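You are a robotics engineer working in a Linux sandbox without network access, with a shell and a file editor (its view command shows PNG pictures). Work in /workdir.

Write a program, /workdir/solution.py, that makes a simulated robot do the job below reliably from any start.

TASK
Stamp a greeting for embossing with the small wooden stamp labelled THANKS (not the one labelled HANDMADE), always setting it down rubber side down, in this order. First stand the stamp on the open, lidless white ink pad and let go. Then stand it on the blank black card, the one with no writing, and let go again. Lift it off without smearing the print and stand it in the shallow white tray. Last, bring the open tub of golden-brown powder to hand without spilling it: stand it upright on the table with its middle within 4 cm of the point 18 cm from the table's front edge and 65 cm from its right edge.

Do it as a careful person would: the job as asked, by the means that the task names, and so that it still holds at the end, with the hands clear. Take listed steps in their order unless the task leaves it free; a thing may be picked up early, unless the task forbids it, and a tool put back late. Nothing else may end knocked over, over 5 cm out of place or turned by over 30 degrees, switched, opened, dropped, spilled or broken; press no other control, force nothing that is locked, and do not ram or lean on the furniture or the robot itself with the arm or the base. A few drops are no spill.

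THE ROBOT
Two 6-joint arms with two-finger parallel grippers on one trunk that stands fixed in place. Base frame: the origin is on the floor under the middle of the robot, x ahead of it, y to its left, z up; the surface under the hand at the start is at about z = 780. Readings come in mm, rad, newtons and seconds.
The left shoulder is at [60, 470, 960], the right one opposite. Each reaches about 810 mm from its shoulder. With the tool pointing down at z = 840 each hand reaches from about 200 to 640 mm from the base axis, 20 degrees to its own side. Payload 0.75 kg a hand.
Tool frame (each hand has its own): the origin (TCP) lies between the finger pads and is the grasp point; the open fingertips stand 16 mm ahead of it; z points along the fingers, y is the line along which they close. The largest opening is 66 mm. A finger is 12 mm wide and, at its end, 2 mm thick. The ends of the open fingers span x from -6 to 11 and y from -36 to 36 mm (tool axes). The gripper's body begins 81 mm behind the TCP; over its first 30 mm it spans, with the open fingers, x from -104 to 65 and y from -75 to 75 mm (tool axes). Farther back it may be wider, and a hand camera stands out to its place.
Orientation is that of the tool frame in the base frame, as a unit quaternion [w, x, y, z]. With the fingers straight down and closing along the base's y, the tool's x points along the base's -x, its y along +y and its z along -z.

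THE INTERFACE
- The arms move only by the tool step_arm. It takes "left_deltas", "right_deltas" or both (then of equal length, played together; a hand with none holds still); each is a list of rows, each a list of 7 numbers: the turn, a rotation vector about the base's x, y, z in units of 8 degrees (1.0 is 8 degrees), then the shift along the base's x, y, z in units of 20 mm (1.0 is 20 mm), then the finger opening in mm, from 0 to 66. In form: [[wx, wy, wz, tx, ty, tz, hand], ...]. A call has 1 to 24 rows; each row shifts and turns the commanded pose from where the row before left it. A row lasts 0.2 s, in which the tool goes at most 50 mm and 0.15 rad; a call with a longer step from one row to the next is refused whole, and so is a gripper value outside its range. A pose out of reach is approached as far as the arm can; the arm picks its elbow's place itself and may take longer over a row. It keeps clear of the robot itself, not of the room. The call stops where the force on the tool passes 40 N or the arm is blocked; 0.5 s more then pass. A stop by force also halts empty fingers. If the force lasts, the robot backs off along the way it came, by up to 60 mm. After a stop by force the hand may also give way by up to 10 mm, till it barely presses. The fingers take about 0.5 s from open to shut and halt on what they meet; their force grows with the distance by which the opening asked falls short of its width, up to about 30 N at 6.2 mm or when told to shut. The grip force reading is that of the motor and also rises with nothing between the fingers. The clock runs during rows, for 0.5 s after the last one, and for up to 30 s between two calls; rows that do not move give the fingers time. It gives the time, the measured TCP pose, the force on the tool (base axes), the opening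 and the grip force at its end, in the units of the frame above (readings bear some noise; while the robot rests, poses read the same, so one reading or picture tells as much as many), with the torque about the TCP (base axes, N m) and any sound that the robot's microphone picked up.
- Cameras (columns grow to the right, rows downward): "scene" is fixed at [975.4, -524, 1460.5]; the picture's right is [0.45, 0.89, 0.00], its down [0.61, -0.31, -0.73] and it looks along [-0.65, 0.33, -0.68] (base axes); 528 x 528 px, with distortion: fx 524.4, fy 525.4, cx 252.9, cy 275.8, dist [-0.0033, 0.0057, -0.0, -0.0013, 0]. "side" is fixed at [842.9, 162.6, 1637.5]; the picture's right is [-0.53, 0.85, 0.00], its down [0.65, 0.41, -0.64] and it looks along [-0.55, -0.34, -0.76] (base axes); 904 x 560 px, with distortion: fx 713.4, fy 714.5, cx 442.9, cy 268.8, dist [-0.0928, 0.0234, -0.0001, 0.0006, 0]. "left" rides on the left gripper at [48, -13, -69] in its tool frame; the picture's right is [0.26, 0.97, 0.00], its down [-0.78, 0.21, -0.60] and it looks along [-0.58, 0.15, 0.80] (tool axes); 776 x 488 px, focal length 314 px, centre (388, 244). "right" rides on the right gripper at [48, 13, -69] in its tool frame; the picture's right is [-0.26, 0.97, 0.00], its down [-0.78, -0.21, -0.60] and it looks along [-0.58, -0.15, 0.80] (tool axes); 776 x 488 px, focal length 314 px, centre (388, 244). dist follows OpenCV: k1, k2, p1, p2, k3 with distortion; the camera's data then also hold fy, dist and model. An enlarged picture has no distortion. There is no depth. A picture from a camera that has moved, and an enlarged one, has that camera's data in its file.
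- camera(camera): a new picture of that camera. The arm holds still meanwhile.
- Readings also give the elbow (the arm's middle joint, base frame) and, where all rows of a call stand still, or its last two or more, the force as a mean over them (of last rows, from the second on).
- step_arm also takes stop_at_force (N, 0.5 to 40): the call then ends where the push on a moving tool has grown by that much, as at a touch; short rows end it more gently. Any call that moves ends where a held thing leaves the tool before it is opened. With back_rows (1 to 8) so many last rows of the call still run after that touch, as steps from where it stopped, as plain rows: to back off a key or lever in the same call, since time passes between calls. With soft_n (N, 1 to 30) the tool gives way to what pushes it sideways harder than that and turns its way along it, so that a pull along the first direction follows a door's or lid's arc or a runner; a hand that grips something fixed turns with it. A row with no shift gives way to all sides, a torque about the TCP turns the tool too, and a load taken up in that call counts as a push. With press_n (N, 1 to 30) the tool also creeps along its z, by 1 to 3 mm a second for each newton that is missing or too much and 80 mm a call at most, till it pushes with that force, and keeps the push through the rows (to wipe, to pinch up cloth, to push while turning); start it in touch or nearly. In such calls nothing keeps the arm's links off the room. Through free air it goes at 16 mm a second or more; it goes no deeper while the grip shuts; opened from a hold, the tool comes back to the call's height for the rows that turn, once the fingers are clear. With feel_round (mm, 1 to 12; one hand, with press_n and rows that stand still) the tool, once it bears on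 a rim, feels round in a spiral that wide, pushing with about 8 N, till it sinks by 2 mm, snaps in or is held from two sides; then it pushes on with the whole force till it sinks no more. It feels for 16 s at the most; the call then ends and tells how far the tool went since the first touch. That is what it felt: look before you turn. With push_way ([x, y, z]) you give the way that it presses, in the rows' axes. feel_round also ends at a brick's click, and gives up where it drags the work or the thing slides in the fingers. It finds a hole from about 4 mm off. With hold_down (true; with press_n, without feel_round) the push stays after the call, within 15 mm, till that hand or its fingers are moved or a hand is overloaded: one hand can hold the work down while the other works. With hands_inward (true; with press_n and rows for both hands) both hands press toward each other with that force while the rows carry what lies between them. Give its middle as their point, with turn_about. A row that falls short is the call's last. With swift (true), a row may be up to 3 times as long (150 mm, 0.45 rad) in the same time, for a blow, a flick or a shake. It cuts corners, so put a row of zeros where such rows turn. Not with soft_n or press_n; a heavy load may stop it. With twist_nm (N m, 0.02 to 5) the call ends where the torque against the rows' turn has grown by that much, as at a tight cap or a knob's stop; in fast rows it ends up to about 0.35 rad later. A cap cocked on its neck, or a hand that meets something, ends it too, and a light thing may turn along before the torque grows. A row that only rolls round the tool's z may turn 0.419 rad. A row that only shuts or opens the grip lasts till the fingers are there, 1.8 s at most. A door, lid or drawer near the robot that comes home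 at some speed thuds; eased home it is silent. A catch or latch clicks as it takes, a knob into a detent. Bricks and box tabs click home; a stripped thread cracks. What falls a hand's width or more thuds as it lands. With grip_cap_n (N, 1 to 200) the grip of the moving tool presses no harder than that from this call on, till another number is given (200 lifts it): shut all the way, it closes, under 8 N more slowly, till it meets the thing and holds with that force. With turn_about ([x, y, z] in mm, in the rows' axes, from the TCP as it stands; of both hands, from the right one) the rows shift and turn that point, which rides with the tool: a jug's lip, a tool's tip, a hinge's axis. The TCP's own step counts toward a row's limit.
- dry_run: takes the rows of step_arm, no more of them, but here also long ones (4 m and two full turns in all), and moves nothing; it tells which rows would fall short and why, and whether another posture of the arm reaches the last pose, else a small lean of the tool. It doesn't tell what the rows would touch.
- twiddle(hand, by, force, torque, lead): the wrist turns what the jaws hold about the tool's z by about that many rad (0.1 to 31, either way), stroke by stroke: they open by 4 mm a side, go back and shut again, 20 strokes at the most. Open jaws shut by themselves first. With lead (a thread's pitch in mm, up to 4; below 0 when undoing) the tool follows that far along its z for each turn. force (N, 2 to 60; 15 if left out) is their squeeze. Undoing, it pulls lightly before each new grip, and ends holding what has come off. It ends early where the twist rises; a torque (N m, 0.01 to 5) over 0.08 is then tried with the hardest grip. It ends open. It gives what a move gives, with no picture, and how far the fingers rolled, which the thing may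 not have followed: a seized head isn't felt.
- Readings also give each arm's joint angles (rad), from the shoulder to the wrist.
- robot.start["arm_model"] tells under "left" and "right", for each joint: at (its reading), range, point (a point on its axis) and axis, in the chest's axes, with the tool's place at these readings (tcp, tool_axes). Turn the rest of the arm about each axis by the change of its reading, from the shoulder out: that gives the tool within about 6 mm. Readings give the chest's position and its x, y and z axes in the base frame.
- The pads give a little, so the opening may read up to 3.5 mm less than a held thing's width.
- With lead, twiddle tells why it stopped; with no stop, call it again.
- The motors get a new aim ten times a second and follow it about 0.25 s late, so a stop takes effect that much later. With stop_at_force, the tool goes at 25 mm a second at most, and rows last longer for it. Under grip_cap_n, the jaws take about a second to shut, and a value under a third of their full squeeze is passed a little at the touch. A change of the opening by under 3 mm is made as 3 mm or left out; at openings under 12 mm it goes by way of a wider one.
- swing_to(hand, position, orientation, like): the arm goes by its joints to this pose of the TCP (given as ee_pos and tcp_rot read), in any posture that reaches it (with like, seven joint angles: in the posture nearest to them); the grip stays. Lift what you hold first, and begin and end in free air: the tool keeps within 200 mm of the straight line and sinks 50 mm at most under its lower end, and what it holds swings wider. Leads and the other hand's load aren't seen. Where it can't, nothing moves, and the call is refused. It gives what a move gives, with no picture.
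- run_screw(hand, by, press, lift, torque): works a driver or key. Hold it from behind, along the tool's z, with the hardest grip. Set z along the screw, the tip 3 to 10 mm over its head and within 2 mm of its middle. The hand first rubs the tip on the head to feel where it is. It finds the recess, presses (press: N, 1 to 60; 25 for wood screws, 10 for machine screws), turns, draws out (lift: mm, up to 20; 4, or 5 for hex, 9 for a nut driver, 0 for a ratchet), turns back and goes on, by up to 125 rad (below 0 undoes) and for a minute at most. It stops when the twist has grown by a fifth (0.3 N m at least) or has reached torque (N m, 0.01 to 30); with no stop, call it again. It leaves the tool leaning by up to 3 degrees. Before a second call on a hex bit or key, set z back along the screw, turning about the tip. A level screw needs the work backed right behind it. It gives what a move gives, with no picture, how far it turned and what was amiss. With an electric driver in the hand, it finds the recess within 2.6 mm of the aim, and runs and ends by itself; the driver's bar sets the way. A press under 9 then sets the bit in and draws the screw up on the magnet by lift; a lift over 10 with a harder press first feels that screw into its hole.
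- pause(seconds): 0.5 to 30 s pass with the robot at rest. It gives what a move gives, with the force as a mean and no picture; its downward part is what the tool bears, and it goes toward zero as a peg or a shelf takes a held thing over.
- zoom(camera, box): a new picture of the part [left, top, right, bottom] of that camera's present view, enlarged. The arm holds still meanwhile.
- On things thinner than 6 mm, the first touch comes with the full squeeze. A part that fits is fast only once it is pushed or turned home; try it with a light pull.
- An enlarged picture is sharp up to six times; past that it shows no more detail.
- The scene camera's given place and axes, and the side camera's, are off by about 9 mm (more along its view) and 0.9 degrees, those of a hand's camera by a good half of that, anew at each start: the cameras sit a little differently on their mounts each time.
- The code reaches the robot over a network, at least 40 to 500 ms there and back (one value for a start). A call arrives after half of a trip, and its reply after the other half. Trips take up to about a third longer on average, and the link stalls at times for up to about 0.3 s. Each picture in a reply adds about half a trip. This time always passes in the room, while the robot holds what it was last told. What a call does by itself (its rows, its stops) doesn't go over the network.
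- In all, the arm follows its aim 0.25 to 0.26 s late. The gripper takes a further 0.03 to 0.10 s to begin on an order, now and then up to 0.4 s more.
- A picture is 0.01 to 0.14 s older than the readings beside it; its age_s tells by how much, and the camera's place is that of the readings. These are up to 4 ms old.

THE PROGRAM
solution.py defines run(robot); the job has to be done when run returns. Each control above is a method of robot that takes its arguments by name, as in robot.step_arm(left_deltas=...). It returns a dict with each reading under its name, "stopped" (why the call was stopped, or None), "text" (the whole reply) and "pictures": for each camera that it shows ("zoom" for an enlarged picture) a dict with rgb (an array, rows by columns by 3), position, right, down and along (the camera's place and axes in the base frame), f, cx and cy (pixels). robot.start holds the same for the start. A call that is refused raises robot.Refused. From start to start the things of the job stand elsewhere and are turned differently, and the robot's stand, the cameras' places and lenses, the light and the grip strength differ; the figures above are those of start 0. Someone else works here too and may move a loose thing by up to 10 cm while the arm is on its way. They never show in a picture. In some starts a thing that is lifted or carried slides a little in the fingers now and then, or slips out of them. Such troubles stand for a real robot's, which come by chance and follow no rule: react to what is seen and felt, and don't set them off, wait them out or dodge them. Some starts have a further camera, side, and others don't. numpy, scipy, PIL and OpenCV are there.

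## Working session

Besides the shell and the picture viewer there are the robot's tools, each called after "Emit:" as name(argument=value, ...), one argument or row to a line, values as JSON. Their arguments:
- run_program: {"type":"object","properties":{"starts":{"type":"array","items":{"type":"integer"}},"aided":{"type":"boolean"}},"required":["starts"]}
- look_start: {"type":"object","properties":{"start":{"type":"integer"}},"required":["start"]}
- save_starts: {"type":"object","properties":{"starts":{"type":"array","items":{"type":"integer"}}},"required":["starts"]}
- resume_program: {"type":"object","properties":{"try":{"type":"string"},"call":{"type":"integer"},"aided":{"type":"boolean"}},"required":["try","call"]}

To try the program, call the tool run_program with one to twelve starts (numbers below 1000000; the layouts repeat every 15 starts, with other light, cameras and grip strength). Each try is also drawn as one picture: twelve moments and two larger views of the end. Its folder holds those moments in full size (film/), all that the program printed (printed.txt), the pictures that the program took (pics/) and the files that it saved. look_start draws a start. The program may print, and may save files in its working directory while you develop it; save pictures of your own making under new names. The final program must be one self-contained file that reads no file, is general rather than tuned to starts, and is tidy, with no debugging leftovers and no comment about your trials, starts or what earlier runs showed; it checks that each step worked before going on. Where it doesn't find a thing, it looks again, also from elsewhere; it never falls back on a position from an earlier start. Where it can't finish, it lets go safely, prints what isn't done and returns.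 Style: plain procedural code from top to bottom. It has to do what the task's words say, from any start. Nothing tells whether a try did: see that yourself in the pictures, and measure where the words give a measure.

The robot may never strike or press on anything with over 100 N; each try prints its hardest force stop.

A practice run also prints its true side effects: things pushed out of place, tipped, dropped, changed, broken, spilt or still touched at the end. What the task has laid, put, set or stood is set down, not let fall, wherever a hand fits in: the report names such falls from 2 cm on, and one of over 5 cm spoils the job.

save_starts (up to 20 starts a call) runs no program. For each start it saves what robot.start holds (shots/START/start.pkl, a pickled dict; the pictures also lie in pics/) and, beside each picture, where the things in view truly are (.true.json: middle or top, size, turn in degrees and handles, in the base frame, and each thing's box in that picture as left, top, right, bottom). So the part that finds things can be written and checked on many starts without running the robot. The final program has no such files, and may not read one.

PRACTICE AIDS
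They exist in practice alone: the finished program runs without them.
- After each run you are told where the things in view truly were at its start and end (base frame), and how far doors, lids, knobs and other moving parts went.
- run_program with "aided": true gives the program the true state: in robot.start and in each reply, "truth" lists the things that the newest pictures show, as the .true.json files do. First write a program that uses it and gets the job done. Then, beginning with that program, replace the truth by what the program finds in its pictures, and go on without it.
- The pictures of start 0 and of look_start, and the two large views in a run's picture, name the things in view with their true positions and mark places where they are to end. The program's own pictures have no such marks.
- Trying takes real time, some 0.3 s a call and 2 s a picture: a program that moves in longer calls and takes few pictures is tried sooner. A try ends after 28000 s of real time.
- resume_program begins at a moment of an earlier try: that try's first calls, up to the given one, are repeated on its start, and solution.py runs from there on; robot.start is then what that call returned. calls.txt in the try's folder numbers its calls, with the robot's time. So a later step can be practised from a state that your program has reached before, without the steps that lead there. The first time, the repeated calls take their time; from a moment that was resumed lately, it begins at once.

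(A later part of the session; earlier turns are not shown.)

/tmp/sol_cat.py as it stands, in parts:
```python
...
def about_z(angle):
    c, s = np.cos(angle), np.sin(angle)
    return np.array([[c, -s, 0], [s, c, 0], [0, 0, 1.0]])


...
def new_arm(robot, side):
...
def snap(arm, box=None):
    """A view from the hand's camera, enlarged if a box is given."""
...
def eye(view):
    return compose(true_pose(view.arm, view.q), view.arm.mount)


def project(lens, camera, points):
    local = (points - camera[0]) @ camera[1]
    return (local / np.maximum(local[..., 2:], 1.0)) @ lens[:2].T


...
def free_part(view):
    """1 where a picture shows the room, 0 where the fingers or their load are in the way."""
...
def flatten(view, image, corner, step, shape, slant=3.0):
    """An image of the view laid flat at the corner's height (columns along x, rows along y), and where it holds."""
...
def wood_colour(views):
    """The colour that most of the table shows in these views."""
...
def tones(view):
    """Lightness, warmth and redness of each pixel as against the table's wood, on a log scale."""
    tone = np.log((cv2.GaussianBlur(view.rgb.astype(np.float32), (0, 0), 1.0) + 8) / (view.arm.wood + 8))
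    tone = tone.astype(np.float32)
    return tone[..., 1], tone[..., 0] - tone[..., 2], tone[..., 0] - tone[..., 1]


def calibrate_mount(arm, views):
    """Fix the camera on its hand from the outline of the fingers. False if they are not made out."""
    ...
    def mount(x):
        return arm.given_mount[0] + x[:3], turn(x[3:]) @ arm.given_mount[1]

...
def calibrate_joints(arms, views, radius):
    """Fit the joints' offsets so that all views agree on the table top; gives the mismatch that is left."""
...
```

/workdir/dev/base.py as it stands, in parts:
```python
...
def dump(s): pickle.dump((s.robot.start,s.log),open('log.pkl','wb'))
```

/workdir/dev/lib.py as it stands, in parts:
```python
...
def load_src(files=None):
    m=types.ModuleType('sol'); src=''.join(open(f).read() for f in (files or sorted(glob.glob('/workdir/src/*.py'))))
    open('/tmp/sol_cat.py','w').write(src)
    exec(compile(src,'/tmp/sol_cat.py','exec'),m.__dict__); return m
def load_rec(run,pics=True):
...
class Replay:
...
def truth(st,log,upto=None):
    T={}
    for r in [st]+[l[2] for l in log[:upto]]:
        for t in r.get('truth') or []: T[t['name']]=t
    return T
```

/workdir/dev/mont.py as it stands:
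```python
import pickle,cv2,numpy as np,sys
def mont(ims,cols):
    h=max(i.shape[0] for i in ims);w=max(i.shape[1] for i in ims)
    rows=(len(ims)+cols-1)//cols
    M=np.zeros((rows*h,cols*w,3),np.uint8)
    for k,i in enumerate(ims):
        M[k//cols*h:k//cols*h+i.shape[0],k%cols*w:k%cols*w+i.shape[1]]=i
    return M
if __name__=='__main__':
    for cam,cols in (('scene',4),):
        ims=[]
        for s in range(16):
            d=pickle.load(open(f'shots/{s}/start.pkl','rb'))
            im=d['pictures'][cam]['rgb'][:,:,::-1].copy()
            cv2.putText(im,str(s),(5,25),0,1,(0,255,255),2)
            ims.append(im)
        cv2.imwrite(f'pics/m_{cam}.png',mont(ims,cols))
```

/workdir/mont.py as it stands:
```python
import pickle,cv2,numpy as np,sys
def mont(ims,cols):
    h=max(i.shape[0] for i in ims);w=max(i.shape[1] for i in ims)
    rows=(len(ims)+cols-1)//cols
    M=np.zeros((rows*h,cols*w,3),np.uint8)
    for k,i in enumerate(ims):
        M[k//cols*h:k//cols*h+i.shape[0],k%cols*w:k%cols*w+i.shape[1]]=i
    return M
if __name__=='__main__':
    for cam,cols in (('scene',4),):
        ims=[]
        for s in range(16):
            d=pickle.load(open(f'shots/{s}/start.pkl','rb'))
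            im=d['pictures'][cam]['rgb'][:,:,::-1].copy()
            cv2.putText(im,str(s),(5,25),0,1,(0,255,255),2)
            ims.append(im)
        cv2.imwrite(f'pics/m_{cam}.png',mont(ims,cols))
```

```bash
cd /workdir && cat dev/t1.py dev/t2.py && ls runs/006_start1 runs/006_start1/pics && cat runs/006_start1/dbg.txt | head -30 && python3 -c "
import sys; sys.path.insert(0,'dev')
from lib import *
st,log=load_rec('runs/006_start1',False)
T=truth(st,log)
for k,v in T.items(): print(k,{a:b for a,b in v.items() if a!='name'})
print(st.keys())
"
```

```text
def run(robot):
    arms=[new_arm(robot,'right'),new_arm(robot,'left')]
    g0=glide
    def glide2(arm,pose,pace=30.):
        r=g0(arm,pose,pace); h=hand_pose(arm); dbg('glide',arm.side,pose[0],'err',h[0]-pose[0],turn_vector(h[1]@pose[1].T)/DEG,'play',(arm.lag[1]-arm.lag[0])*1000); return r
    globals()['glide']=glide2
    v=survey(arms)
    for a in arms: dbg(a.side,a.offsets[:6]/DEG,a.offsets[6:],a.mount[0]-a.given_mount[0])
    park(arms[1])
    for p,y,t in (([400,-350,880],10,0),([450,-100,860],30,10),([300,-250,860],-50,0)):
        pose=np.array(p,float),hand_rotation(y*DEG,t*DEG)
        travel(arms[0],pose); dbg('settle',settle(arms[0],raised(pose,-20),0.6,tries=8)); dbg('nod',nod(arms[0],-3),nod(arms[0],-2),nod(arms[0],-2),nod(arms[0],8))
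def run(robot):
    arms=[new_arm(robot,'right'),new_arm(robot,'left')]
    calibrate=calibrate_joints
    globals()['calibrate_joints']=lambda *a:0
    v=survey(arms)
    a=arms[0]; park(arms[1])
    travel(a,(np.array([450,-130,860.]),hand_rotation(40*DEG,10*DEG)))
    if robot.start['pictures']['scene']['f']<500:
      for j,step in ((0,.0007),(1,.002),(2,.0015),(4,.001)):
        q0=a.q.copy(); a0=a.aim.copy(); out=[]
        for k in list(range(1,9))+list(range(7,-13,-1)):
            send(a,[a0+np.eye(6)[j]*k*step]*2); out.append('%.1f:%.1f'%(k*step*1000,(np.array(_LOG[-1][2]['right_joint angles'])[[0,1,3,4,5,6]][j]*0+a.q[j]-q0[j])*1000))
        dbg('joint',j,' '.join(out),'others',(a.q-q0)*1000)
      q0=a.q.copy()
      for k in range(6):
        r=robot.pause(seconds=2); dbg('creep',(joints(a,read_pose(r,'right'))-q0)*1000,(a.aim-q0)*1000)
runs/006_start1:
calls.txt
dbg.txt
film
film.png
pics
printed.txt
rec.pkl
solution.py

runs/006_start1/pics:
000_left.json
000_left.png
000_right.json
000_right.png
000_scene.json
000_scene.png
000_side.json
000_side.png
004_right.json
004_right.png
006_right.json
006_right.png
008_right.json
008_right.png
011_right.json
011_right.png
014_right.json
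014_right.png
016_right.json
016_right.png
018_right.json
018_right.png
021_right.json
021_right.png
023_right.json
023_right.png
026_right.json
026_right.png
029_left.json
029_left.png
032_left.json
032_left.png
034_left.json
034_left.png
037_left.json
037_left.png
039_left.json
039_left.png
041_left.json
041_left.png
[65 t=83] joint 0 0.7:-0.4 1.4:-0.4 2.1:0.3 2.8:0.3 3.5:0.2 4.2:0.3 4.9:0.5 5.6:0.6 4.9:0.8 4.2:3.4 3.5:3.4 2.8:3.4 2.1:3.4 1.4:3.2 0.7:3.1 0.0:2.7 -0.7:0.3 -1.4:-0.4 -2.1:-0.6 -2.8:-0.9 -3.5:-0.6 -4.2:-0.9 -4.9:-1.0 -5.6:-1.3 -6.3:-1.4 -7.0:-1.6 -7.7:-2.1 -8.4:-2.2 others [-2.19  7.24  4.65 -6.1  -1.49  9.84]
[93 t=112] joint 1 2.0:0.1 4.0:0.3 6.0:-0.6 8.0:-0.1 10.0:-0.2 12.0:-0.6 14.0:0.9 16.0:2.3 14.0:2.5 12.0:3.0 10.0:2.9 8.0:4.9 6.0:4.3 4.0:3.9 2.0:5.1 0.0:5.2 -2.0:5.2 -4.0:4.8 -6.0:5.0 -8.0:4.8 -10.0:4.2 -12.0:3.9 -14.0:3.3 -16.0:3.1 -18.0:3.0 -20.0:2.9 -22.0:2.4 -24.0:1.3 others [-5.08  1.29  6.64 -0.68 -5.28 -2.13]
[121 t=140] joint 2 1.5:0.1 3.0:1.0 4.5:1.6 6.0:1.7 7.5:5.2 9.0:5.1 10.5:6.7 12.0:10.1 10.5:10.4 9.0:9.3 7.5:9.1 6.0:6.2 4.5:8.4 3.0:7.5 1.5:4.2 0.0:4.0 -1.5:3.7 -3.0:0.3 -4.5:-1.4 -6.0:-2.4 -7.5:-6.7 -9.0:-7.7 -10.5:-9.2 -12.0:-9.9 -13.5:-11.3 -15.0:-17.3 -16.5:-19.1 -18.0:-20.6 others [  0.62 -10.05 -20.61  -2.08   3.29   0.2 ]
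[149 t=169] joint 4 1.0:-2.7 2.0:-2.3 3.0:-1.8 4.0:-1.6 5.0:-1.3 6.0:-1.6 7.0:5.4 8.0:5.3 7.0:5.4 6.0:6.1 5.0:3.4 4.0:3.5 3.0:3.9 2.0:4.8 1.0:1.8 0.0:2.8 -1.0:3.5 -2.0:0.7 -3.0:1.6 -4.0:2.0 -5.0:2.2 -6.0:0.7 -7.0:0.7 -8.0:-2.5 -9.0:-4.5 -10.0:-8.2 -11.0:-8.8 -12.0:-16.9 others [ -1.07  -4.19   3.37   2.41 -16.9   -2.22]
[150 t=172] creep [-0.18 -0.65  1.14  0.04 -0.5  -0.2 ] [  2.18  -7.47 -22.12  -6.67  17.02   7.92]
[151 t=174] creep [-0.5  -1.06  1.86  0.12 -0.81 -0.55] [  2.18  -7.47 -22.12  -6.67  17.02   7.92]
[152 t=177] creep [-0.65 -1.4   2.11  0.16 -0.71 -0.73] [  2.18  -7.47 -22.12  -6.67  17.02   7.92]
[153 t=180] creep [-1.16 -3.36  4.88  1.81 -4.29 -2.75] [  2.18  -7.47 -22.12  -6.67  17.02   7.92]
[154 t=182] creep [-1.16 -3.51  4.77  1.81 -4.03 -2.75] [  2.18  -7.47 -22.12  -6.67  17.02   7.92]
[155 t=185] creep [-1.34 -3.54  4.44  1.52 -3.54 -0.22] [  2.18  -7.47 -22.12  -6.67  17.02   7.92]
[155 t=185] real time 245.482 cpu 1.763
thanks wood stamp {'centre': [438.0, -215.0, 793.0], 'size': [50.0, 28.0, 26.0], 'yaw': 27.0, 'tilt': 0, 'foot_top_z': [780.0, 806.0]}
clear ink pad {'centre': [312.0, -153.0, 787.0], 'size': [98.0, 68.0, 15.0], 'yaw': -86.0, 'tilt': 0, 'foot_top_z': [780.0, 795.0]}
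blank black card {'centre': [350.0, -20.0, 780.0], 'corners': [[385.0, -59.0, 780.0], [381.0, 23.0, 780.0], [315.0, 19.0, 780.0], [319.0, -63.0, 780.0]], 'top_z': 780.0, 'own_corners': [[315.0, 19.0, 780.0], [319.0, -63.0, 780.0], [385.0, -59.0, 780.0], [381.0, 23.0, 780.0]], 'lies_open': 1.0}
powder catch tray {'centre': [332.0, 186.0, 791.0], 'size': [189.0, 140.0, 21.0], 'yaw': 155.0, 'tilt': 0, 'foot_top_z': [780.0, 801.0]}
champagne powder tub {'centre': [547.0, -239.0, 807.0], 'size': [77.0, 110.0, 42.0], 'yaw': 116.0, 'tilt': 0, 'foot_top_z': [786.0, 828.0]}
table front strip {'top': [325.0, -150.0, 780.0], 'size': [1400.0, 240.0], 'yaw': -90.0}
left clip {'centre': [569.0, -285.0, 822.0], 'handles': [[572.0, -290.0, 824.0]], 'moves': 'turns', 'axis': [0.9, 0.44, 0.0], 'pivot': [565.0, -276.0, 816.0], 'now': 62.0, 'shut_open': [0.0, 95.0]}
powder spoon {'centre': [500.0, -535.0, 787.0], 'size': [140.0, 29.0, 14.0], 'yaw': 82.0, 'tilt': 0, 'foot_top_z': [780.0, 794.0], 'handles': [[497.0, -554.0, 787.0]]}
right clip {'centre': [524.0, -192.0, 816.0], 'handles': [[522.0, -186.0, 814.0]], 'moves': 'turns', 'axis': [-0.9, -0.44, 0.0], 'pivot': [529.0, -202.0, 816.0], 'now': 96.0, 'shut_open': [0.0, 95.0]}
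heat tool switch {'centre': [576.0, -654.0, 835.0], 'moves': 'slides', 'axis': [-0.14, 0.99, 0.0], 'now': 0.0, 'shut_open': [0.0, 8.0]}
heat tool {'centre': [575.0, -651.0, 805.0], 'size': [242.0, 42.0, 49.0], 'yaw': -82.0, 'tilt': 0, 'foot_top_z': [780.0, 829.0]}
big dandelion stamp {'centre': [579.0, 69.0, 788.0], 'size': [23.0, 52.0, 3.0], 'yaw': -90.0, 'tilt': 0, 'foot_top_z': [787.0, 790.0]}
love stamp {'centre': [568.0, 127.0, 788.0], 'size': [34.0, 23.0, 3.0], 'yaw': -90.0, 'tilt': 0, 'foot_top_z': [787.0, 790.0]}
clear ink lid {'centre': [700.0, -530.0, 787.0], 'size': [98.0, 68.0, 14.0], 'yaw': -90.0, 'tilt': 0, 'foot_top_z': [780.0, 794.0]}
second dandelion stamp {'centre': [580.0, 88.0, 788.0], 'size': [33.0, 57.0, 3.0], 'yaw': -90.0, 'tilt': 0, 'foot_top_z': [787.0, 790.0]}
hello stamp {'centre': [589.0, 141.0, 788.0], 'size': [24.0, 18.0, 3.0], 'yaw': -90.0, 'tilt': 0, 'foot_top_z': [787.0, 790.0]}
kraft gift tag {'centre': [510.0, 465.0, 780.0], 'corners': [[536.0, 425.0, 780.0], [520.0, 508.0, 780.0], [494.0, 506.0, 780.0], [490.0, 421.0, 780.0]], 'top_z': 780.0, 'own_corners': [[485.0, 491.0, 780.0], [490.0, 421.0, 780.0], [536.0, 425.0, 780.0], [531.0, 495.0, 780.0]], 'lies_open': 1.0}
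blank cream card {'centre': [515.0, 350.0, 780.0], 'corners': [[551.0, 393.0, 780.0], [485.0, 397.0, 780.0], [479.0, 307.0, 780.0], [545.0, 303.0, 780.0]], 'top_z': 780.0, 'own_corners': [[485.0, 397.0, 780.0], [479.0, 307.0, 780.0], [545.0, 303.0, 780.0], [551.0, 393.0, 780.0]], 'lies_open': 1.0}
white gift tag {'centre': [510.0, 575.0, 780.0], 'corners': [[527.0, 616.0, 780.0], [500.0, 618.0, 780.0], [483.0, 535.0, 780.0], [529.0, 531.0, 780.0]], 'top_z': 780.0, 'own_corners': [[490.0, 605.0, 780.0], [483.0, 535.0, 780.0], [529.0, 531.0, 780.0], [535.0, 601.0, 780.0]], 'lies_open': 1.0}
coral ink lid {'centre': [620.0, 350.0, 793.0], 'size': [98.0, 68.0, 14.0], 'yaw': -94.0, 'tilt': 0, 'foot_top_z': [786.0, 800.0]}
coral ink pad {'centre': [620.0, 350.0, 787.0], 'size': [98.0, 68.0, 15.0], 'yaw': -94.0, 'tilt': 0, 'foot_top_z': [780.0, 795.0]}
handmade wood stamp {'centre': [610.0, 550.0, 793.0], 'size': [50.0, 28.0, 26.0], 'yaw': -98.0, 'tilt': 0, 'foot_top_z': [780.0, 806.0]}
fine brush {'centre': [485.0, -710.0, 785.0], 'size': [225.0, 9.0, 10.0], 'yaw': -88.0, 'tilt': 0, 'foot_top_z': [780.0, 790.0]}
long acrylic block {'centre': [685.0, -640.0, 789.0], 'size': [80.0, 36.0, 12.0], 'yaw': -87.0, 'tilt': 0, 'foot_top_z': [783.0, 795.0]}
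birthday stamp {'centre': [685.0, -640.0, 781.0], 'size': [62.0, 21.0, 3.0], 'yaw': 93.0, 'tilt': 180, 'foot_top_z': [780.0, 783.0]}
sage ink lid {'centre': [620.0, 235.0, 793.0], 'size': [98.0, 68.0, 14.0], 'yaw': -85.0, 'tilt': 0, 'foot_top_z': [786.0, 800.0]}
thank you stamp {'centre': [550.0, 119.0, 788.0], 'size': [34.0, 23.0, 3.0], 'yaw': -90.0, 'tilt': 0, 'foot_top_z': [787.0, 790.0]}
clear stamp sheet {'centre': [608.0, 117.0, 786.0], 'size': [102.0, 152.0, 1.0], 'yaw': -66.0, 'tilt': 0, 'foot_top_z': [786.0, 787.0]}
sage ink pad {'centre': [620.0, 235.0, 787.0], 'size': [98.0, 68.0, 15.0], 'yaw': -85.0, 'tilt': 0, 'foot_top_z': [780.0, 795.0]}
wish stamp {'centre': [626.0, 151.0, 788.0], 'size': [39.0, 25.0, 3.0], 'yaw': -90.0, 'tilt': 0, 'foot_top_z': [787.0, 790.0]}
puffball stamp {'centre': [633.0, 82.0, 788.0], 'size': [17.0, 19.0, 3.0], 'yaw': -90.0, 'tilt': 0, 'foot_top_z': [787.0, 790.0]}
dandelion seed stamp {'centre': [568.0, 56.0, 788.0], 'size': [11.0, 21.0, 3.0], 'yaw': -90.0, 'tilt': 0, 'foot_top_z': [787.0, 790.0]}
small word stamp {'centre': [615.0, 76.0, 788.0], 'size': [15.0, 11.0, 3.0], 'yaw': -90.0, 'tilt': 0, 'foot_top_z': [787.0, 790.0]}
flower mug sticker {'centre': [692.0, 18.0, 788.0], 'size': [56.0, 54.0, 1.0], 'yaw': -90.0, 'tilt': 1, 'foot_top_z': [787.0, 789.0]}
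dict_keys(['stopped', 'text', 'time', 'left_ee_pos', 'left_tcp_rot', 'left_wrist_force', 'left_ft_torque', 'left_gripper_width', 'left_finger_force', 'left_joint angles', 'left_elbow', 'right_ee_pos', 'right_tcp_rot', 'right_wrist_force', 'right_ft_torque', 'right_gripper_width', 'right_finger_force', 'right_joint angles', 'right_elbow', 'chest position', 'chest axes', 'truth', 'pictures', 'arm_model'])
```

View /workdir/start0/pics/000_side.png

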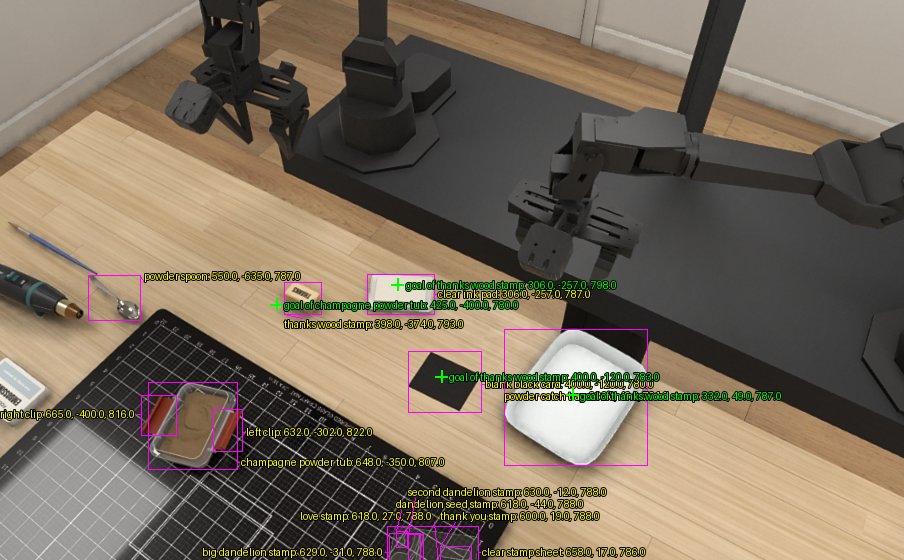

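```bash
cd /workdir && cat > dev/cal.py <<'EOF'
import sys,time; sys.path.insert(0,'/workdir/dev')
from lib import *
def get_views(S,run,n=16,redo=False):
    """views of the first n pictures of a recorded run, calibrated (cached)"""
    rb=Replay(run); arms={s:S.new_arm(rb,s) for s in ('right','left')}
    views=[]
    for name,kw,r in rb.log:
        if name=='step_arm':
            for s in arms: arms[s].width=r[s+'_gripper_width']
        if name=='camera' and kw['camera'] in arms:
            a=arms[kw['camera']]
            a.robot=types.SimpleNamespace(camera=lambda camera,r=r:r,start=rb.start); views.append(S.snap(a))
            if len(views)==n: break
    f=run+'/cal.pkl'
    A=list(arms.values())
    if os.path.exists(f) and not redo:
        for a,(o,m,w) in zip(A,pickle.load(open(f,'rb'))): a.offsets,a.mount,a.wood=o,m,w
    else:
        t=time.time()
        for a in A:
            own=[v for v in views if v.arm is a]; ok=S.calibrate_mount(a,own); a.wood=S.wood_colour(own); print(ok,end=' ')
        r1=S.calibrate_joints(A,views,70); r2=S.calibrate_joints(A,views,15); print(run,r1,r2,time.time()-t)
        for a in A: print('  ',a.offsets[:6]/S.DEG,a.offsets[6:],a.mount[0]-a.given_mount[0],a.wood)
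        pickle.dump([(a.offsets,a.mount,a.wood) for a in A],open(f,'wb'))
    return A,views,truth(rb.start,rb.log,70)
RUNS=['/workdir/runs/005_start4']+['/workdir/runs/006_start%d'%k for k in (1,9,10,14,20,21,22)]
if __name__=='__main__':
    S=load_src()
    for run in RUNS[int(sys.argv[1])::2]: get_views(S,run,redo=True)
EOF
(OMP_NUM_THREADS=1 python3 dev/cal.py 0 > /tmp/c0.txt 2>&1 &  OMP_NUM_THREADS=1 python3 dev/cal.py 1 > /tmp/c1.txt 2>&1; wait); cat /tmp/c0.txt /tmp/c1.txt
```

```text
True True /workdir/runs/005_start4 0.3320812639729809 0.407656115980501 20.8829665184021
   [ 0.47  0.12  0.07 -0.34 -0.31  2.24] [-1.53  0.68  0.59] [-1.41 -0.27 10.78] [216. 189. 156.]
   [-0.52  1.01  0.08  3.25  1.76  1.37] [ 1.53 -0.68  6.25] [ 2.52 -1.19  0.55] [199. 189. 162.]
True True /workdir/runs/006_start9 0.43775640798475024 0.43135693964882194 18.307588577270508
   [ 0.46  0.15  0.07 -0.9  -0.15 -3.17] [-1.56  0.14  0.67] [0.17 5.14 0.41] [189. 159. 125.]
   [0.   0.04 0.22 0.45 0.99 2.09] [ 1.56 -0.14  0.99] [ 7.24 -5.29 -3.61] [201. 170. 133.]
True True /workdir/runs/006_start14 0.44139858502933293 0.5207572816811208 22.06452202796936
   [ 1.71  0.3  -0.47 -3.85 -1.78 -0.92] [-1.87  2.87 -0.59] [ 1.8   4.36 -3.38] [184. 169. 141.]
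   [-0.58  0.32 -0.15  3.7   1.3  -0.75] [ 1.87 -2.87  0.33] [ 2.11 -2.38  5.19] [190. 172. 145.]
True True /workdir/runs/006_start21 0.48998402426670395 0.5125701301919321 13.344595193862915
   [ 0.88  0.43  0.17 -4.09 -2.11  1.09] [-0.34  2.35  3.39] [-5.32  3.41  4.94] [210. 186. 153.]
   [-0.27 -0.17 -0.7   0.32 -1.24 -0.55] [ 0.34 -2.35 -3.4 ] [ 8.53 -1.16 -7.65] [187. 172. 144.]
True True /workdir/runs/006_start1 0.4465881199170951 0.6460904462477899 19.859755039215088
   [-0.82  0.14  0.28  1.18  1.1   1.44] [ 2.86 -0.58  1.83] [0.84 0.22 7.3 ] [173. 164. 143.]
   [-1.02  0.25 -0.45  1.54 -2.07 -1.32] [-2.86  0.58 -2.16] [0.89 5.7  0.31] [156. 145. 122.]
True True /workdir/runs/006_start10 0.32097123338413525 0.3298227984292339 22.02201199531555
   [ 0.07  0.13 -0.44 -0.09  0.32  1.49] [-0.68  0.27 -2.12] [ 6.47 -3.07 -1.49] [232. 199. 159.]
   [ 0.17 -0.24  0.17 -0.7  -0.14 -0.67] [ 0.68 -0.27 -2.25] [ 6.11 -3.39 -2.71] [208. 180. 145.]
True True /workdir/runs/006_start20 0.3795840506120278 0.4852508674129865 23.220036268234253
   [-0.35 -0.3   0.05  1.76 -0.5  -2.36] [-0.83 -1.38 -2.32] [ 0.84 -2.01  5.19] [179. 164. 135.]
   [ 1.63 -0.02 -0.61 -4.14  1.87 -0.15] [ 0.83  1.38 -1.81] [-2.16  0.19  7.92] [185. 165. 133.]
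True True /workdir/runs/006_start22 0.5306811035073338 0.5468014184172318 14.75191068649292
   [ 0.45  0.32 -0.36 -2.15  0.88 -0.71] [-2.34  0.81 -0.56] [1.42 0.27 0.62] [203. 171. 128.]
   [ 0.26  0.07 -0.26 -1.29  1.14  1.05] [ 2.34 -0.81 -1.19] [ 1.7   0.43 -9.53] [165. 143. 110.]
```

```bash
cd /workdir && cat > dev/mos.py <<'EOF'
from cal import *
from mont import mont
S=load_src()
KEY=['thanks wood stamp','clear ink pad','blank black card','powder catch tray','champagne powder tub']
def outline(t):
    if 'corners' in t: return np.array(t['corners'])
    c=np.array(t['centre']); R=S.about_z(t['yaw']*S.DEG); s=t['size']
    return np.array([c*[1,1,0]+R@[x*s[0]/2,y*s[1]/2,t['foot_top_z'][1]] for x,y in((1,1),(1,-1),(-1,-1),(-1,1))])
if __name__=='__main__':
  for run in [RUNS[int(k)] for k in sys.argv[1:]]:
    A,views,T=get_views(S,run)
    ims=[]
    for v in views:
        im=v.rgb.copy()
        for k in KEY:
            if k in T:
                P=outline(T[k]); 
                if ((P-S.eye(v)[0])@S.eye(v)[1][:,2]).min()>20: cv2.polylines(im,[(S.project(v.lens,S.eye(v),P)*16).astype(np.int32)],True,(0,255,0),1,cv2.LINE_AA,4)
        cs,_=cv2.findContours((S.free_part(v)<.5).astype(np.uint8),cv2.RETR_LIST,cv2.CHAIN_APPROX_SIMPLE); cv2.drawContours(im,cs,-1,(255,0,255),1)
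        ims.append(im[:,:,::-1])
    cv2.imwrite('pics/v.png',cv2.resize(mont(ims,4),None,fx=.62,fy=.62,interpolation=cv2.INTER_AREA))
EOF
python3 dev/mos.py 4
```

```text
(no output)
```

View /workdir/pics/v.png

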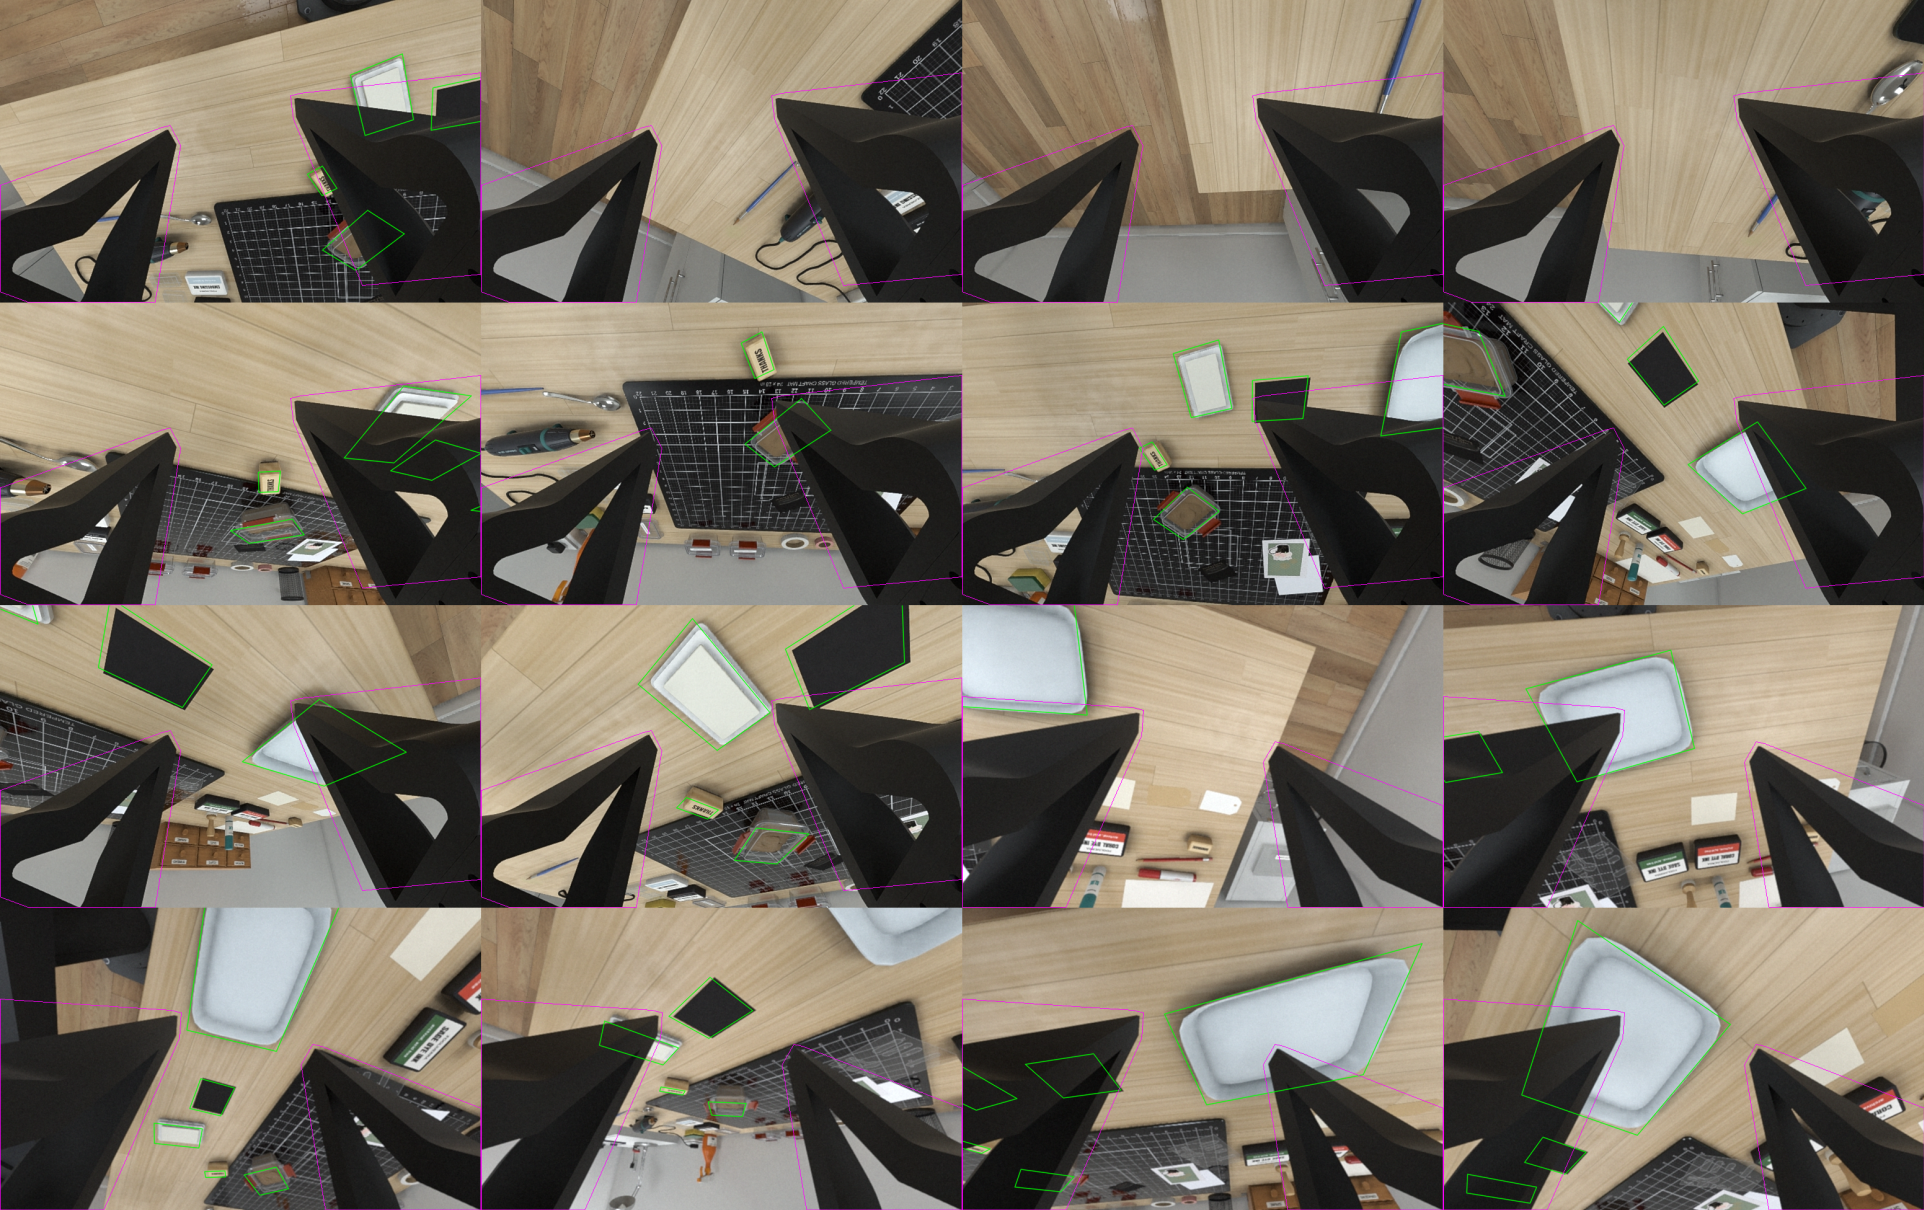

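```bash
cd /workdir && cat > dev/col.py <<'EOF'
from mos import *
from scipy.ndimage import map_coordinates as mc
for run in RUNS:
    A,views,T=get_views(S,run)
    def pts(name,sx,sy,z,ox=0,oy=0):
        t=T[name]; c=np.array(t['centre'])*[1,1,0]; R=S.about_z(t.get('yaw',0)*S.DEG)
        return np.array([c+R@[ox+x,oy+y,z] for x in np.linspace(-sx,sx,9) for y in np.linspace(-sy,sy,9)])
    C={'card':pts('blank black card',25,25,780),'felt':pts('clear ink pad',30,18,795),'tray':pts('powder catch tray',70,45,784),
       'powd':pts('champagne powder tub',18,30,813),'clipA':pts('champagne powder tub',4,18,820,52),'clipB':pts('champagne powder tub',4,18,818,-52),'cream':pts('blank cream card',25,25,780),'stamp':pts('thanks wood stamp',20,1,806,0,9)}
    print(run)
    TT=[(v,S.tones(v),S.free_part(v)) for v in views]
    for k,P in C.items():
        out=[]
        for v,t,f in TT:
            e=S.eye(v); px=S.project(v.lens,e,P)
            ok=(mc(f,[px[:,1],px[:,0]],order=0)>.5)&((P-e[0])@e[1][:,2]>20)&(np.hypot(*(P-e[0])[:,:2].T)<1.8*(e[0][2]-P[:,2]))
            if ok.sum()>30: out.append([np.median(mc(c,[px[ok,1],px[ok,0]],order=1)) for c in t])
        if out: out=np.array(out); print('  %6s n=%2d'%(k,len(out)),*['%5.2f..%5.2f |'%(out[:,i].min(),out[:,i].max()) for i in range(3)])
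EOF
python3 dev/col.py
```

```text
/workdir/runs/005_start4
    card n= 5 -1.47..-1.39 | -0.27..-0.26 | -0.08..-0.08 |
    felt n= 4  0.19.. 0.26 | -0.25..-0.23 | -0.11..-0.10 |
    tray n= 5  0.13.. 0.25 | -0.34..-0.32 | -0.14..-0.13 |
    powd n= 3 -0.57..-0.48 |  0.16.. 0.18 |  0.07.. 0.08 |
   clipA n= 3 -1.06..-0.99 |  0.74.. 0.87 |  0.64.. 0.70 |
   clipB n= 3 -1.35..-1.23 |  0.90.. 1.06 |  0.71.. 0.77 |
   cream n= 3  0.14.. 0.22 | -0.21..-0.20 | -0.09..-0.08 |
   stamp n= 6  0.11.. 0.16 | -0.01.. 0.02 | -0.03..-0.01 |
/workdir/runs/006_start1
    card n= 6 -1.48..-1.37 | -0.27..-0.27 | -0.08..-0.08 |
    felt n= 3  0.07.. 0.29 | -0.23..-0.23 | -0.11..-0.10 |
    tray n= 3  0.25.. 0.32 | -0.35..-0.34 | -0.15..-0.14 |
    powd n= 5 -0.56..-0.43 |  0.09.. 0.18 |  0.05.. 0.07 |
   clipA n= 5 -1.13..-0.42 | -0.10.. 0.89 |  0.09.. 0.71 |
   clipB n= 4 -1.15..-0.23 | -0.06.. 0.84 |  0.11.. 0.68 |
   cream n= 2  0.27.. 0.34 | -0.19..-0.19 | -0.08..-0.08 |
   stamp n= 6  0.06.. 0.14 |  0.04.. 0.09 | -0.00.. 0.02 |
/workdir/runs/006_start9
    card n= 6 -1.52..-1.35 | -0.25..-0.24 | -0.08..-0.07 |
    felt n= 4  0.08.. 0.27 | -0.25..-0.23 | -0.11..-0.11 |
    tray n= 6  0.13.. 0.29 | -0.35..-0.34 | -0.15..-0.15 |
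    powd n= 3 -0.57..-0.42 |  0.14.. 0.16 |  0.07.. 0.07 |
   clipA n= 2 -1.40..-1.20 |  0.75.. 1.20 |  0.63.. 0.83 |
   clipB n= 3 -1.14..-1.06 |  0.61.. 1.02 |  0.55.. 0.63 |
   cream n= 3  0.27.. 0.27 | -0.21..-0.20 | -0.10..-0.10 |
   stamp n= 5 -0.01.. 0.11 |  0.00.. 0.05 | -0.01..-0.00 |
/workdir/runs/006_start10
    card n= 6 -1.48..-1.33 | -0.27..-0.24 | -0.08..-0.07 |
    felt n= 7  0.15.. 0.24 | -0.31..-0.24 | -0.15..-0.11 |
    tray n= 4  0.12.. 0.29 | -0.36..-0.35 | -0.15..-0.15 |
    powd n= 2 -0.52..-0.51 |  0.16.. 0.18 |  0.08.. 0.08 |
   clipA n= 2 -1.09..-1.09 |  0.81.. 0.84 |  0.67.. 0.69 |
   clipB n= 2 -1.01..-0.95 |  0.47.. 0.53 |  0.49.. 0.52 |
   cream n= 2  0.24.. 0.28 | -0.26..-0.26 | -0.11..-0.11 |
   stamp n= 3 -0.03.. 0.20 | -0.09..-0.00 | -0.11..-0.01 |
/workdir/runs/006_start14
    card n= 5 -1.41..-1.33 | -0.27..-0.26 | -0.08..-0.08 |
    felt n= 3  0.21.. 0.30 | -0.23..-0.23 | -0.10..-0.10 |
    tray n= 6  0.19.. 0.25 | -0.35..-0.34 | -0.15..-0.14 |
    powd n= 2 -0.62..-0.54 |  0.15.. 0.16 |  0.07.. 0.07 |
   clipA n= 2 -1.15..-1.00 |  0.70.. 0.73 |  0.62.. 0.64 |
   clipB n= 3 -1.64..-1.52 | -0.24..-0.08 | -0.07.. 0.07 |
   cream n= 3  0.22.. 0.25 | -0.19..-0.18 | -0.08..-0.08 |
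   stamp n= 5 -0.07.. 0.07 |  0.02.. 0.10 | -0.00.. 0.03 |
/workdir/runs/006_start20
    card n= 6 -1.47..-1.26 | -0.27..-0.25 | -0.08..-0.07 |
    felt n= 3  0.21.. 0.35 | -0.25..-0.24 | -0.11..-0.11 |
    tray n= 6  0.18.. 0.33 | -0.35..-0.34 | -0.15..-0.14 |
    powd n= 2 -0.61..-0.42 |  0.16.. 0.18 |  0.08.. 0.08 |
   clipA n= 3 -1.22..-1.02 |  0.76.. 0.92 |  0.65.. 0.71 |
   clipB n= 2 -1.10..-1.08 |  0.56.. 0.77 |  0.51.. 0.65 |
   cream n= 5  0.19.. 0.25 | -0.20..-0.18 | -0.09..-0.08 |
   stamp n= 5  0.10.. 0.24 |  0.00.. 0.01 | -0.02..-0.01 |
/workdir/runs/006_start21
    card n= 5 -1.46..-1.30 | -0.27..-0.26 | -0.08..-0.08 |
    felt n= 1  0.05.. 0.05 | -0.23..-0.23 | -0.10..-0.10 |
    tray n= 5  0.11.. 0.27 | -0.35..-0.34 | -0.15..-0.15 |
    powd n= 3 -0.55..-0.48 |  0.15.. 0.17 |  0.07.. 0.08 |
   clipA n= 3 -1.12..-1.05 |  0.75.. 0.86 |  0.61.. 0.70 |
   clipB n= 3 -1.78..-0.92 | -0.20..-0.16 | -0.06.. 0.06 |
   cream n= 3  0.22.. 0.26 | -0.20..-0.20 | -0.09..-0.09 |
   stamp n= 2  0.03.. 0.11 |  0.05.. 0.07 |  0.00.. 0.01 |
/workdir/runs/006_start22
    card n= 6 -1.50..-1.34 | -0.26..-0.25 | -0.07..-0.07 |
    felt n= 3  0.11.. 0.28 | -0.26..-0.24 | -0.11..-0.10 |
    tray n= 7  0.18.. 0.30 | -0.36..-0.35 | -0.15..-0.15 |
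    powd n= 3 -0.58..-0.48 |  0.16.. 0.18 |  0.08.. 0.08 |
   clipA n= 2 -1.11..-1.11 |  0.79.. 0.83 |  0.66.. 0.68 |
   clipB n= 3 -1.25..-0.76 |  0.22.. 0.74 |  0.32.. 0.63 |
   cream n= 4  0.20.. 0.25 | -0.21..-0.19 | -0.09..-0.08 |
   stamp n= 5 -0.03.. 0.01 |  0.02.. 0.09 |  0.00.. 0.02 |
```

```bash
cd /workdir && cat > dev/tubv.py <<'EOF'
from mos import *
ims=[]
for run in RUNS:
    A,views,T=get_views(S,run)
    t=T['champagne powder tub']; c=np.array(t['centre']); c[2]=828
    row=[]
    for v in views:
        f,seen=S.flatten(v,v.rgb,c-[90,90,0],.6,(300,300),slant=1.6)
        if seen[75:225,75:225].mean()>.6: row.append((np.linalg.norm(S.eye(v)[0]-c),(f*(.4+.6*seen[...,None])).astype(np.uint8)[:,:,::-1]))
    row=[r[1] for r in sorted(row,key=lambda r:r[0])][:3]
    ims+=row+[np.zeros((300,300,3),np.uint8)]*(3-len(row))
cv2.imwrite('pics/v.png',mont(ims,6))
EOF
python3 dev/tubv.py; ls runs/002_start0/pics runs/004_start0/pics | grep png | tr '\n' ' '
```

```text
000_left.png 000_right.png 000_scene.png 000_side.png 002_right.png 005_right.png 007_right.png 009_right.png 010_zoom.png 013_right.png 015_right.png 017_right.png 020_right.png 022_right.png 025_right.png 027_right.png 030_right.png 032_right.png 034_right.png 037_right.png 039_right.png 041_right.png 042_zoom.png 044_right.png 047_right.png 049_right.png 052_right.png 054_right.png 057_right.png 103_right.png 105_right.png 107_right.png 110_right.png 112_right.png 000_left.png 000_right.png 000_scene.png 000_side.png 004_right.png 006_right.png 008_right.png 013_right.png 014_zoom.png 017_right.png 018_zoom.png 020_right.png 021_zoom.png 026_right.png 027_zoom.png 029_right.png 030_zoom.png 033_right.png 037_right.png 038_zoom.png 041_right.png 042_zoom.png 044_right.png 045_zoom.png 050_right.png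 051_zoom.png 055_right.png 056_zoom.png 059_right.png 060_zoom.png 065_right.png 066_zoom.png 
```

View /workdir/pics/v.png

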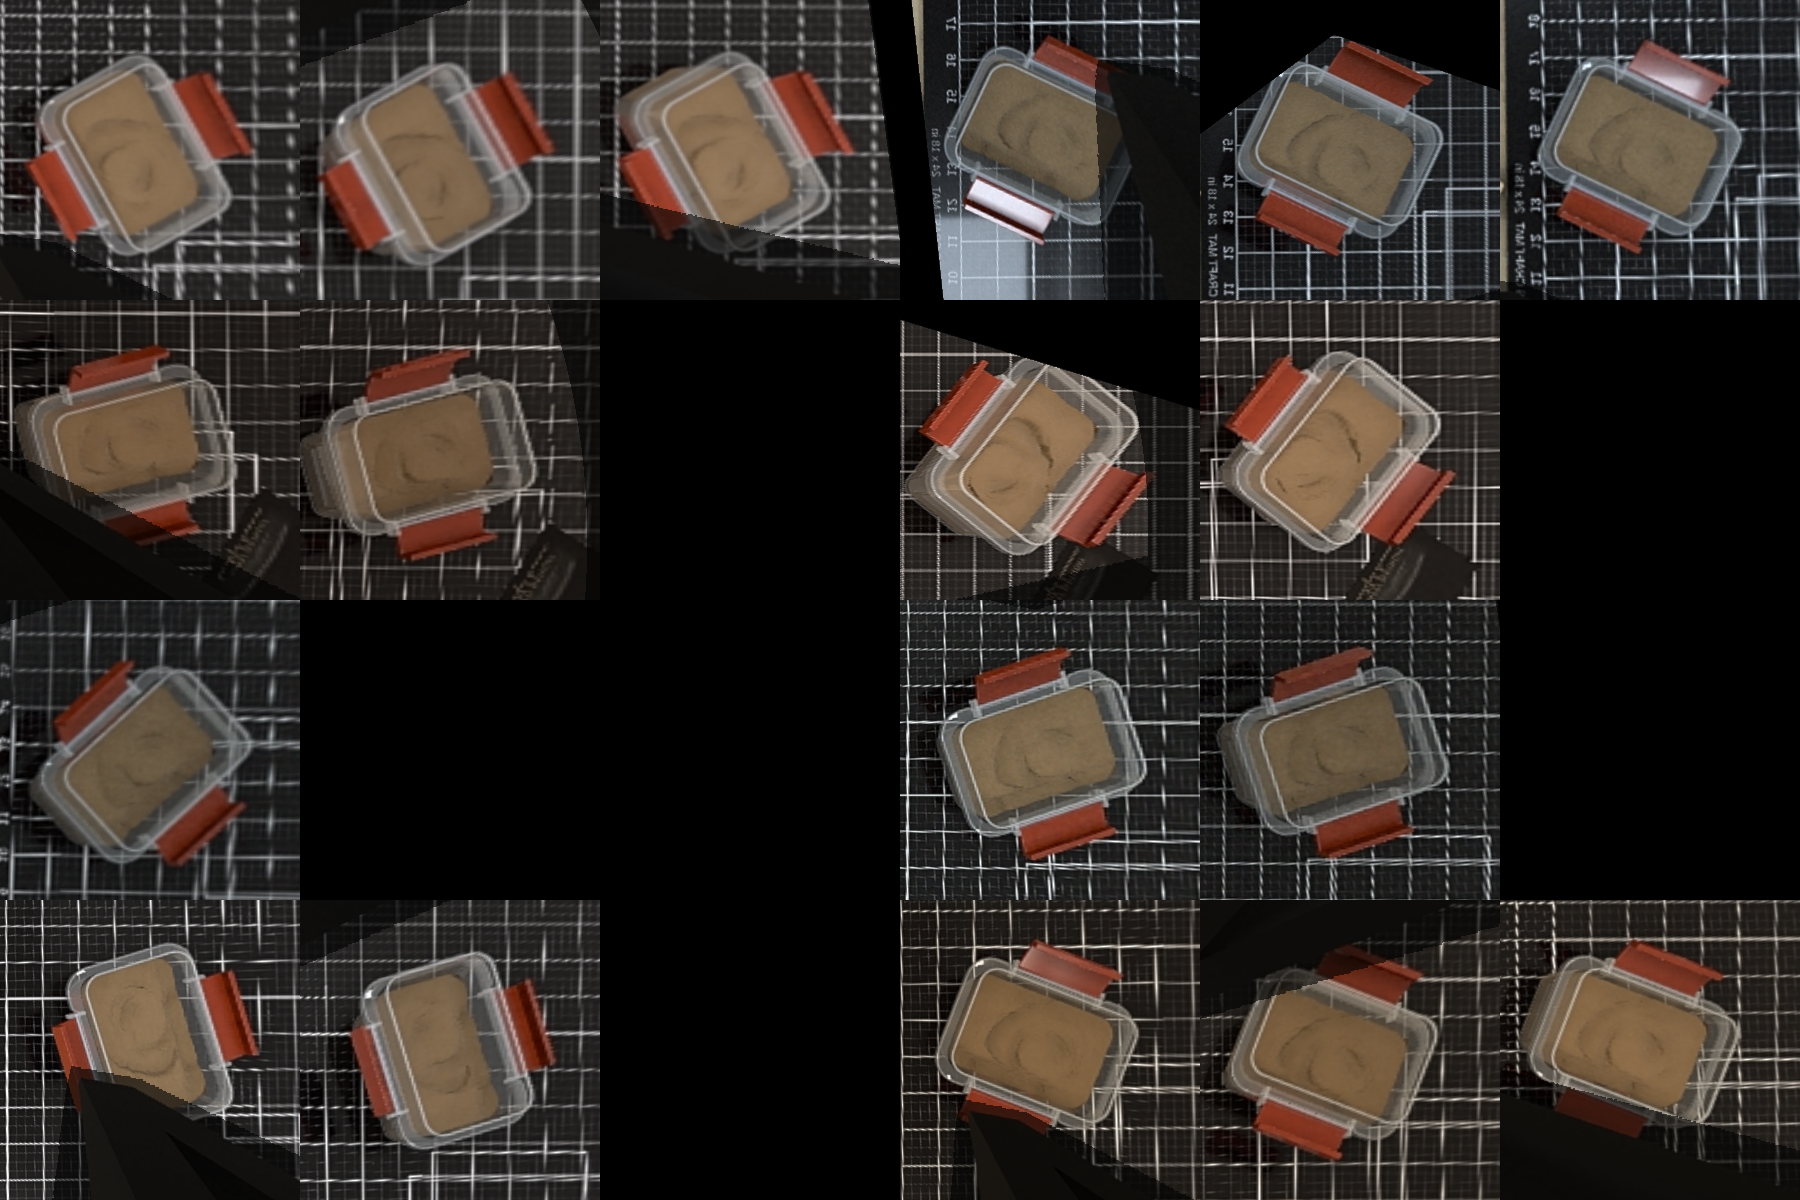

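```bash
cd /workdir && python3 -c "
import sys; sys.path.insert(0,'dev')
from mont import *
fs=['037_right','038_zoom','042_zoom','045_zoom','051_zoom','056_zoom','060_zoom','065_right','066_zoom']
cv2.imwrite('pics/v.png',cv2.resize(mont([cv2.imread('runs/004_start0/pics/%s.png'%f) for f in fs],3),None,fx=.85,fy=.85,interpolation=cv2.INTER_AREA))"
```

```text
(no output)
```

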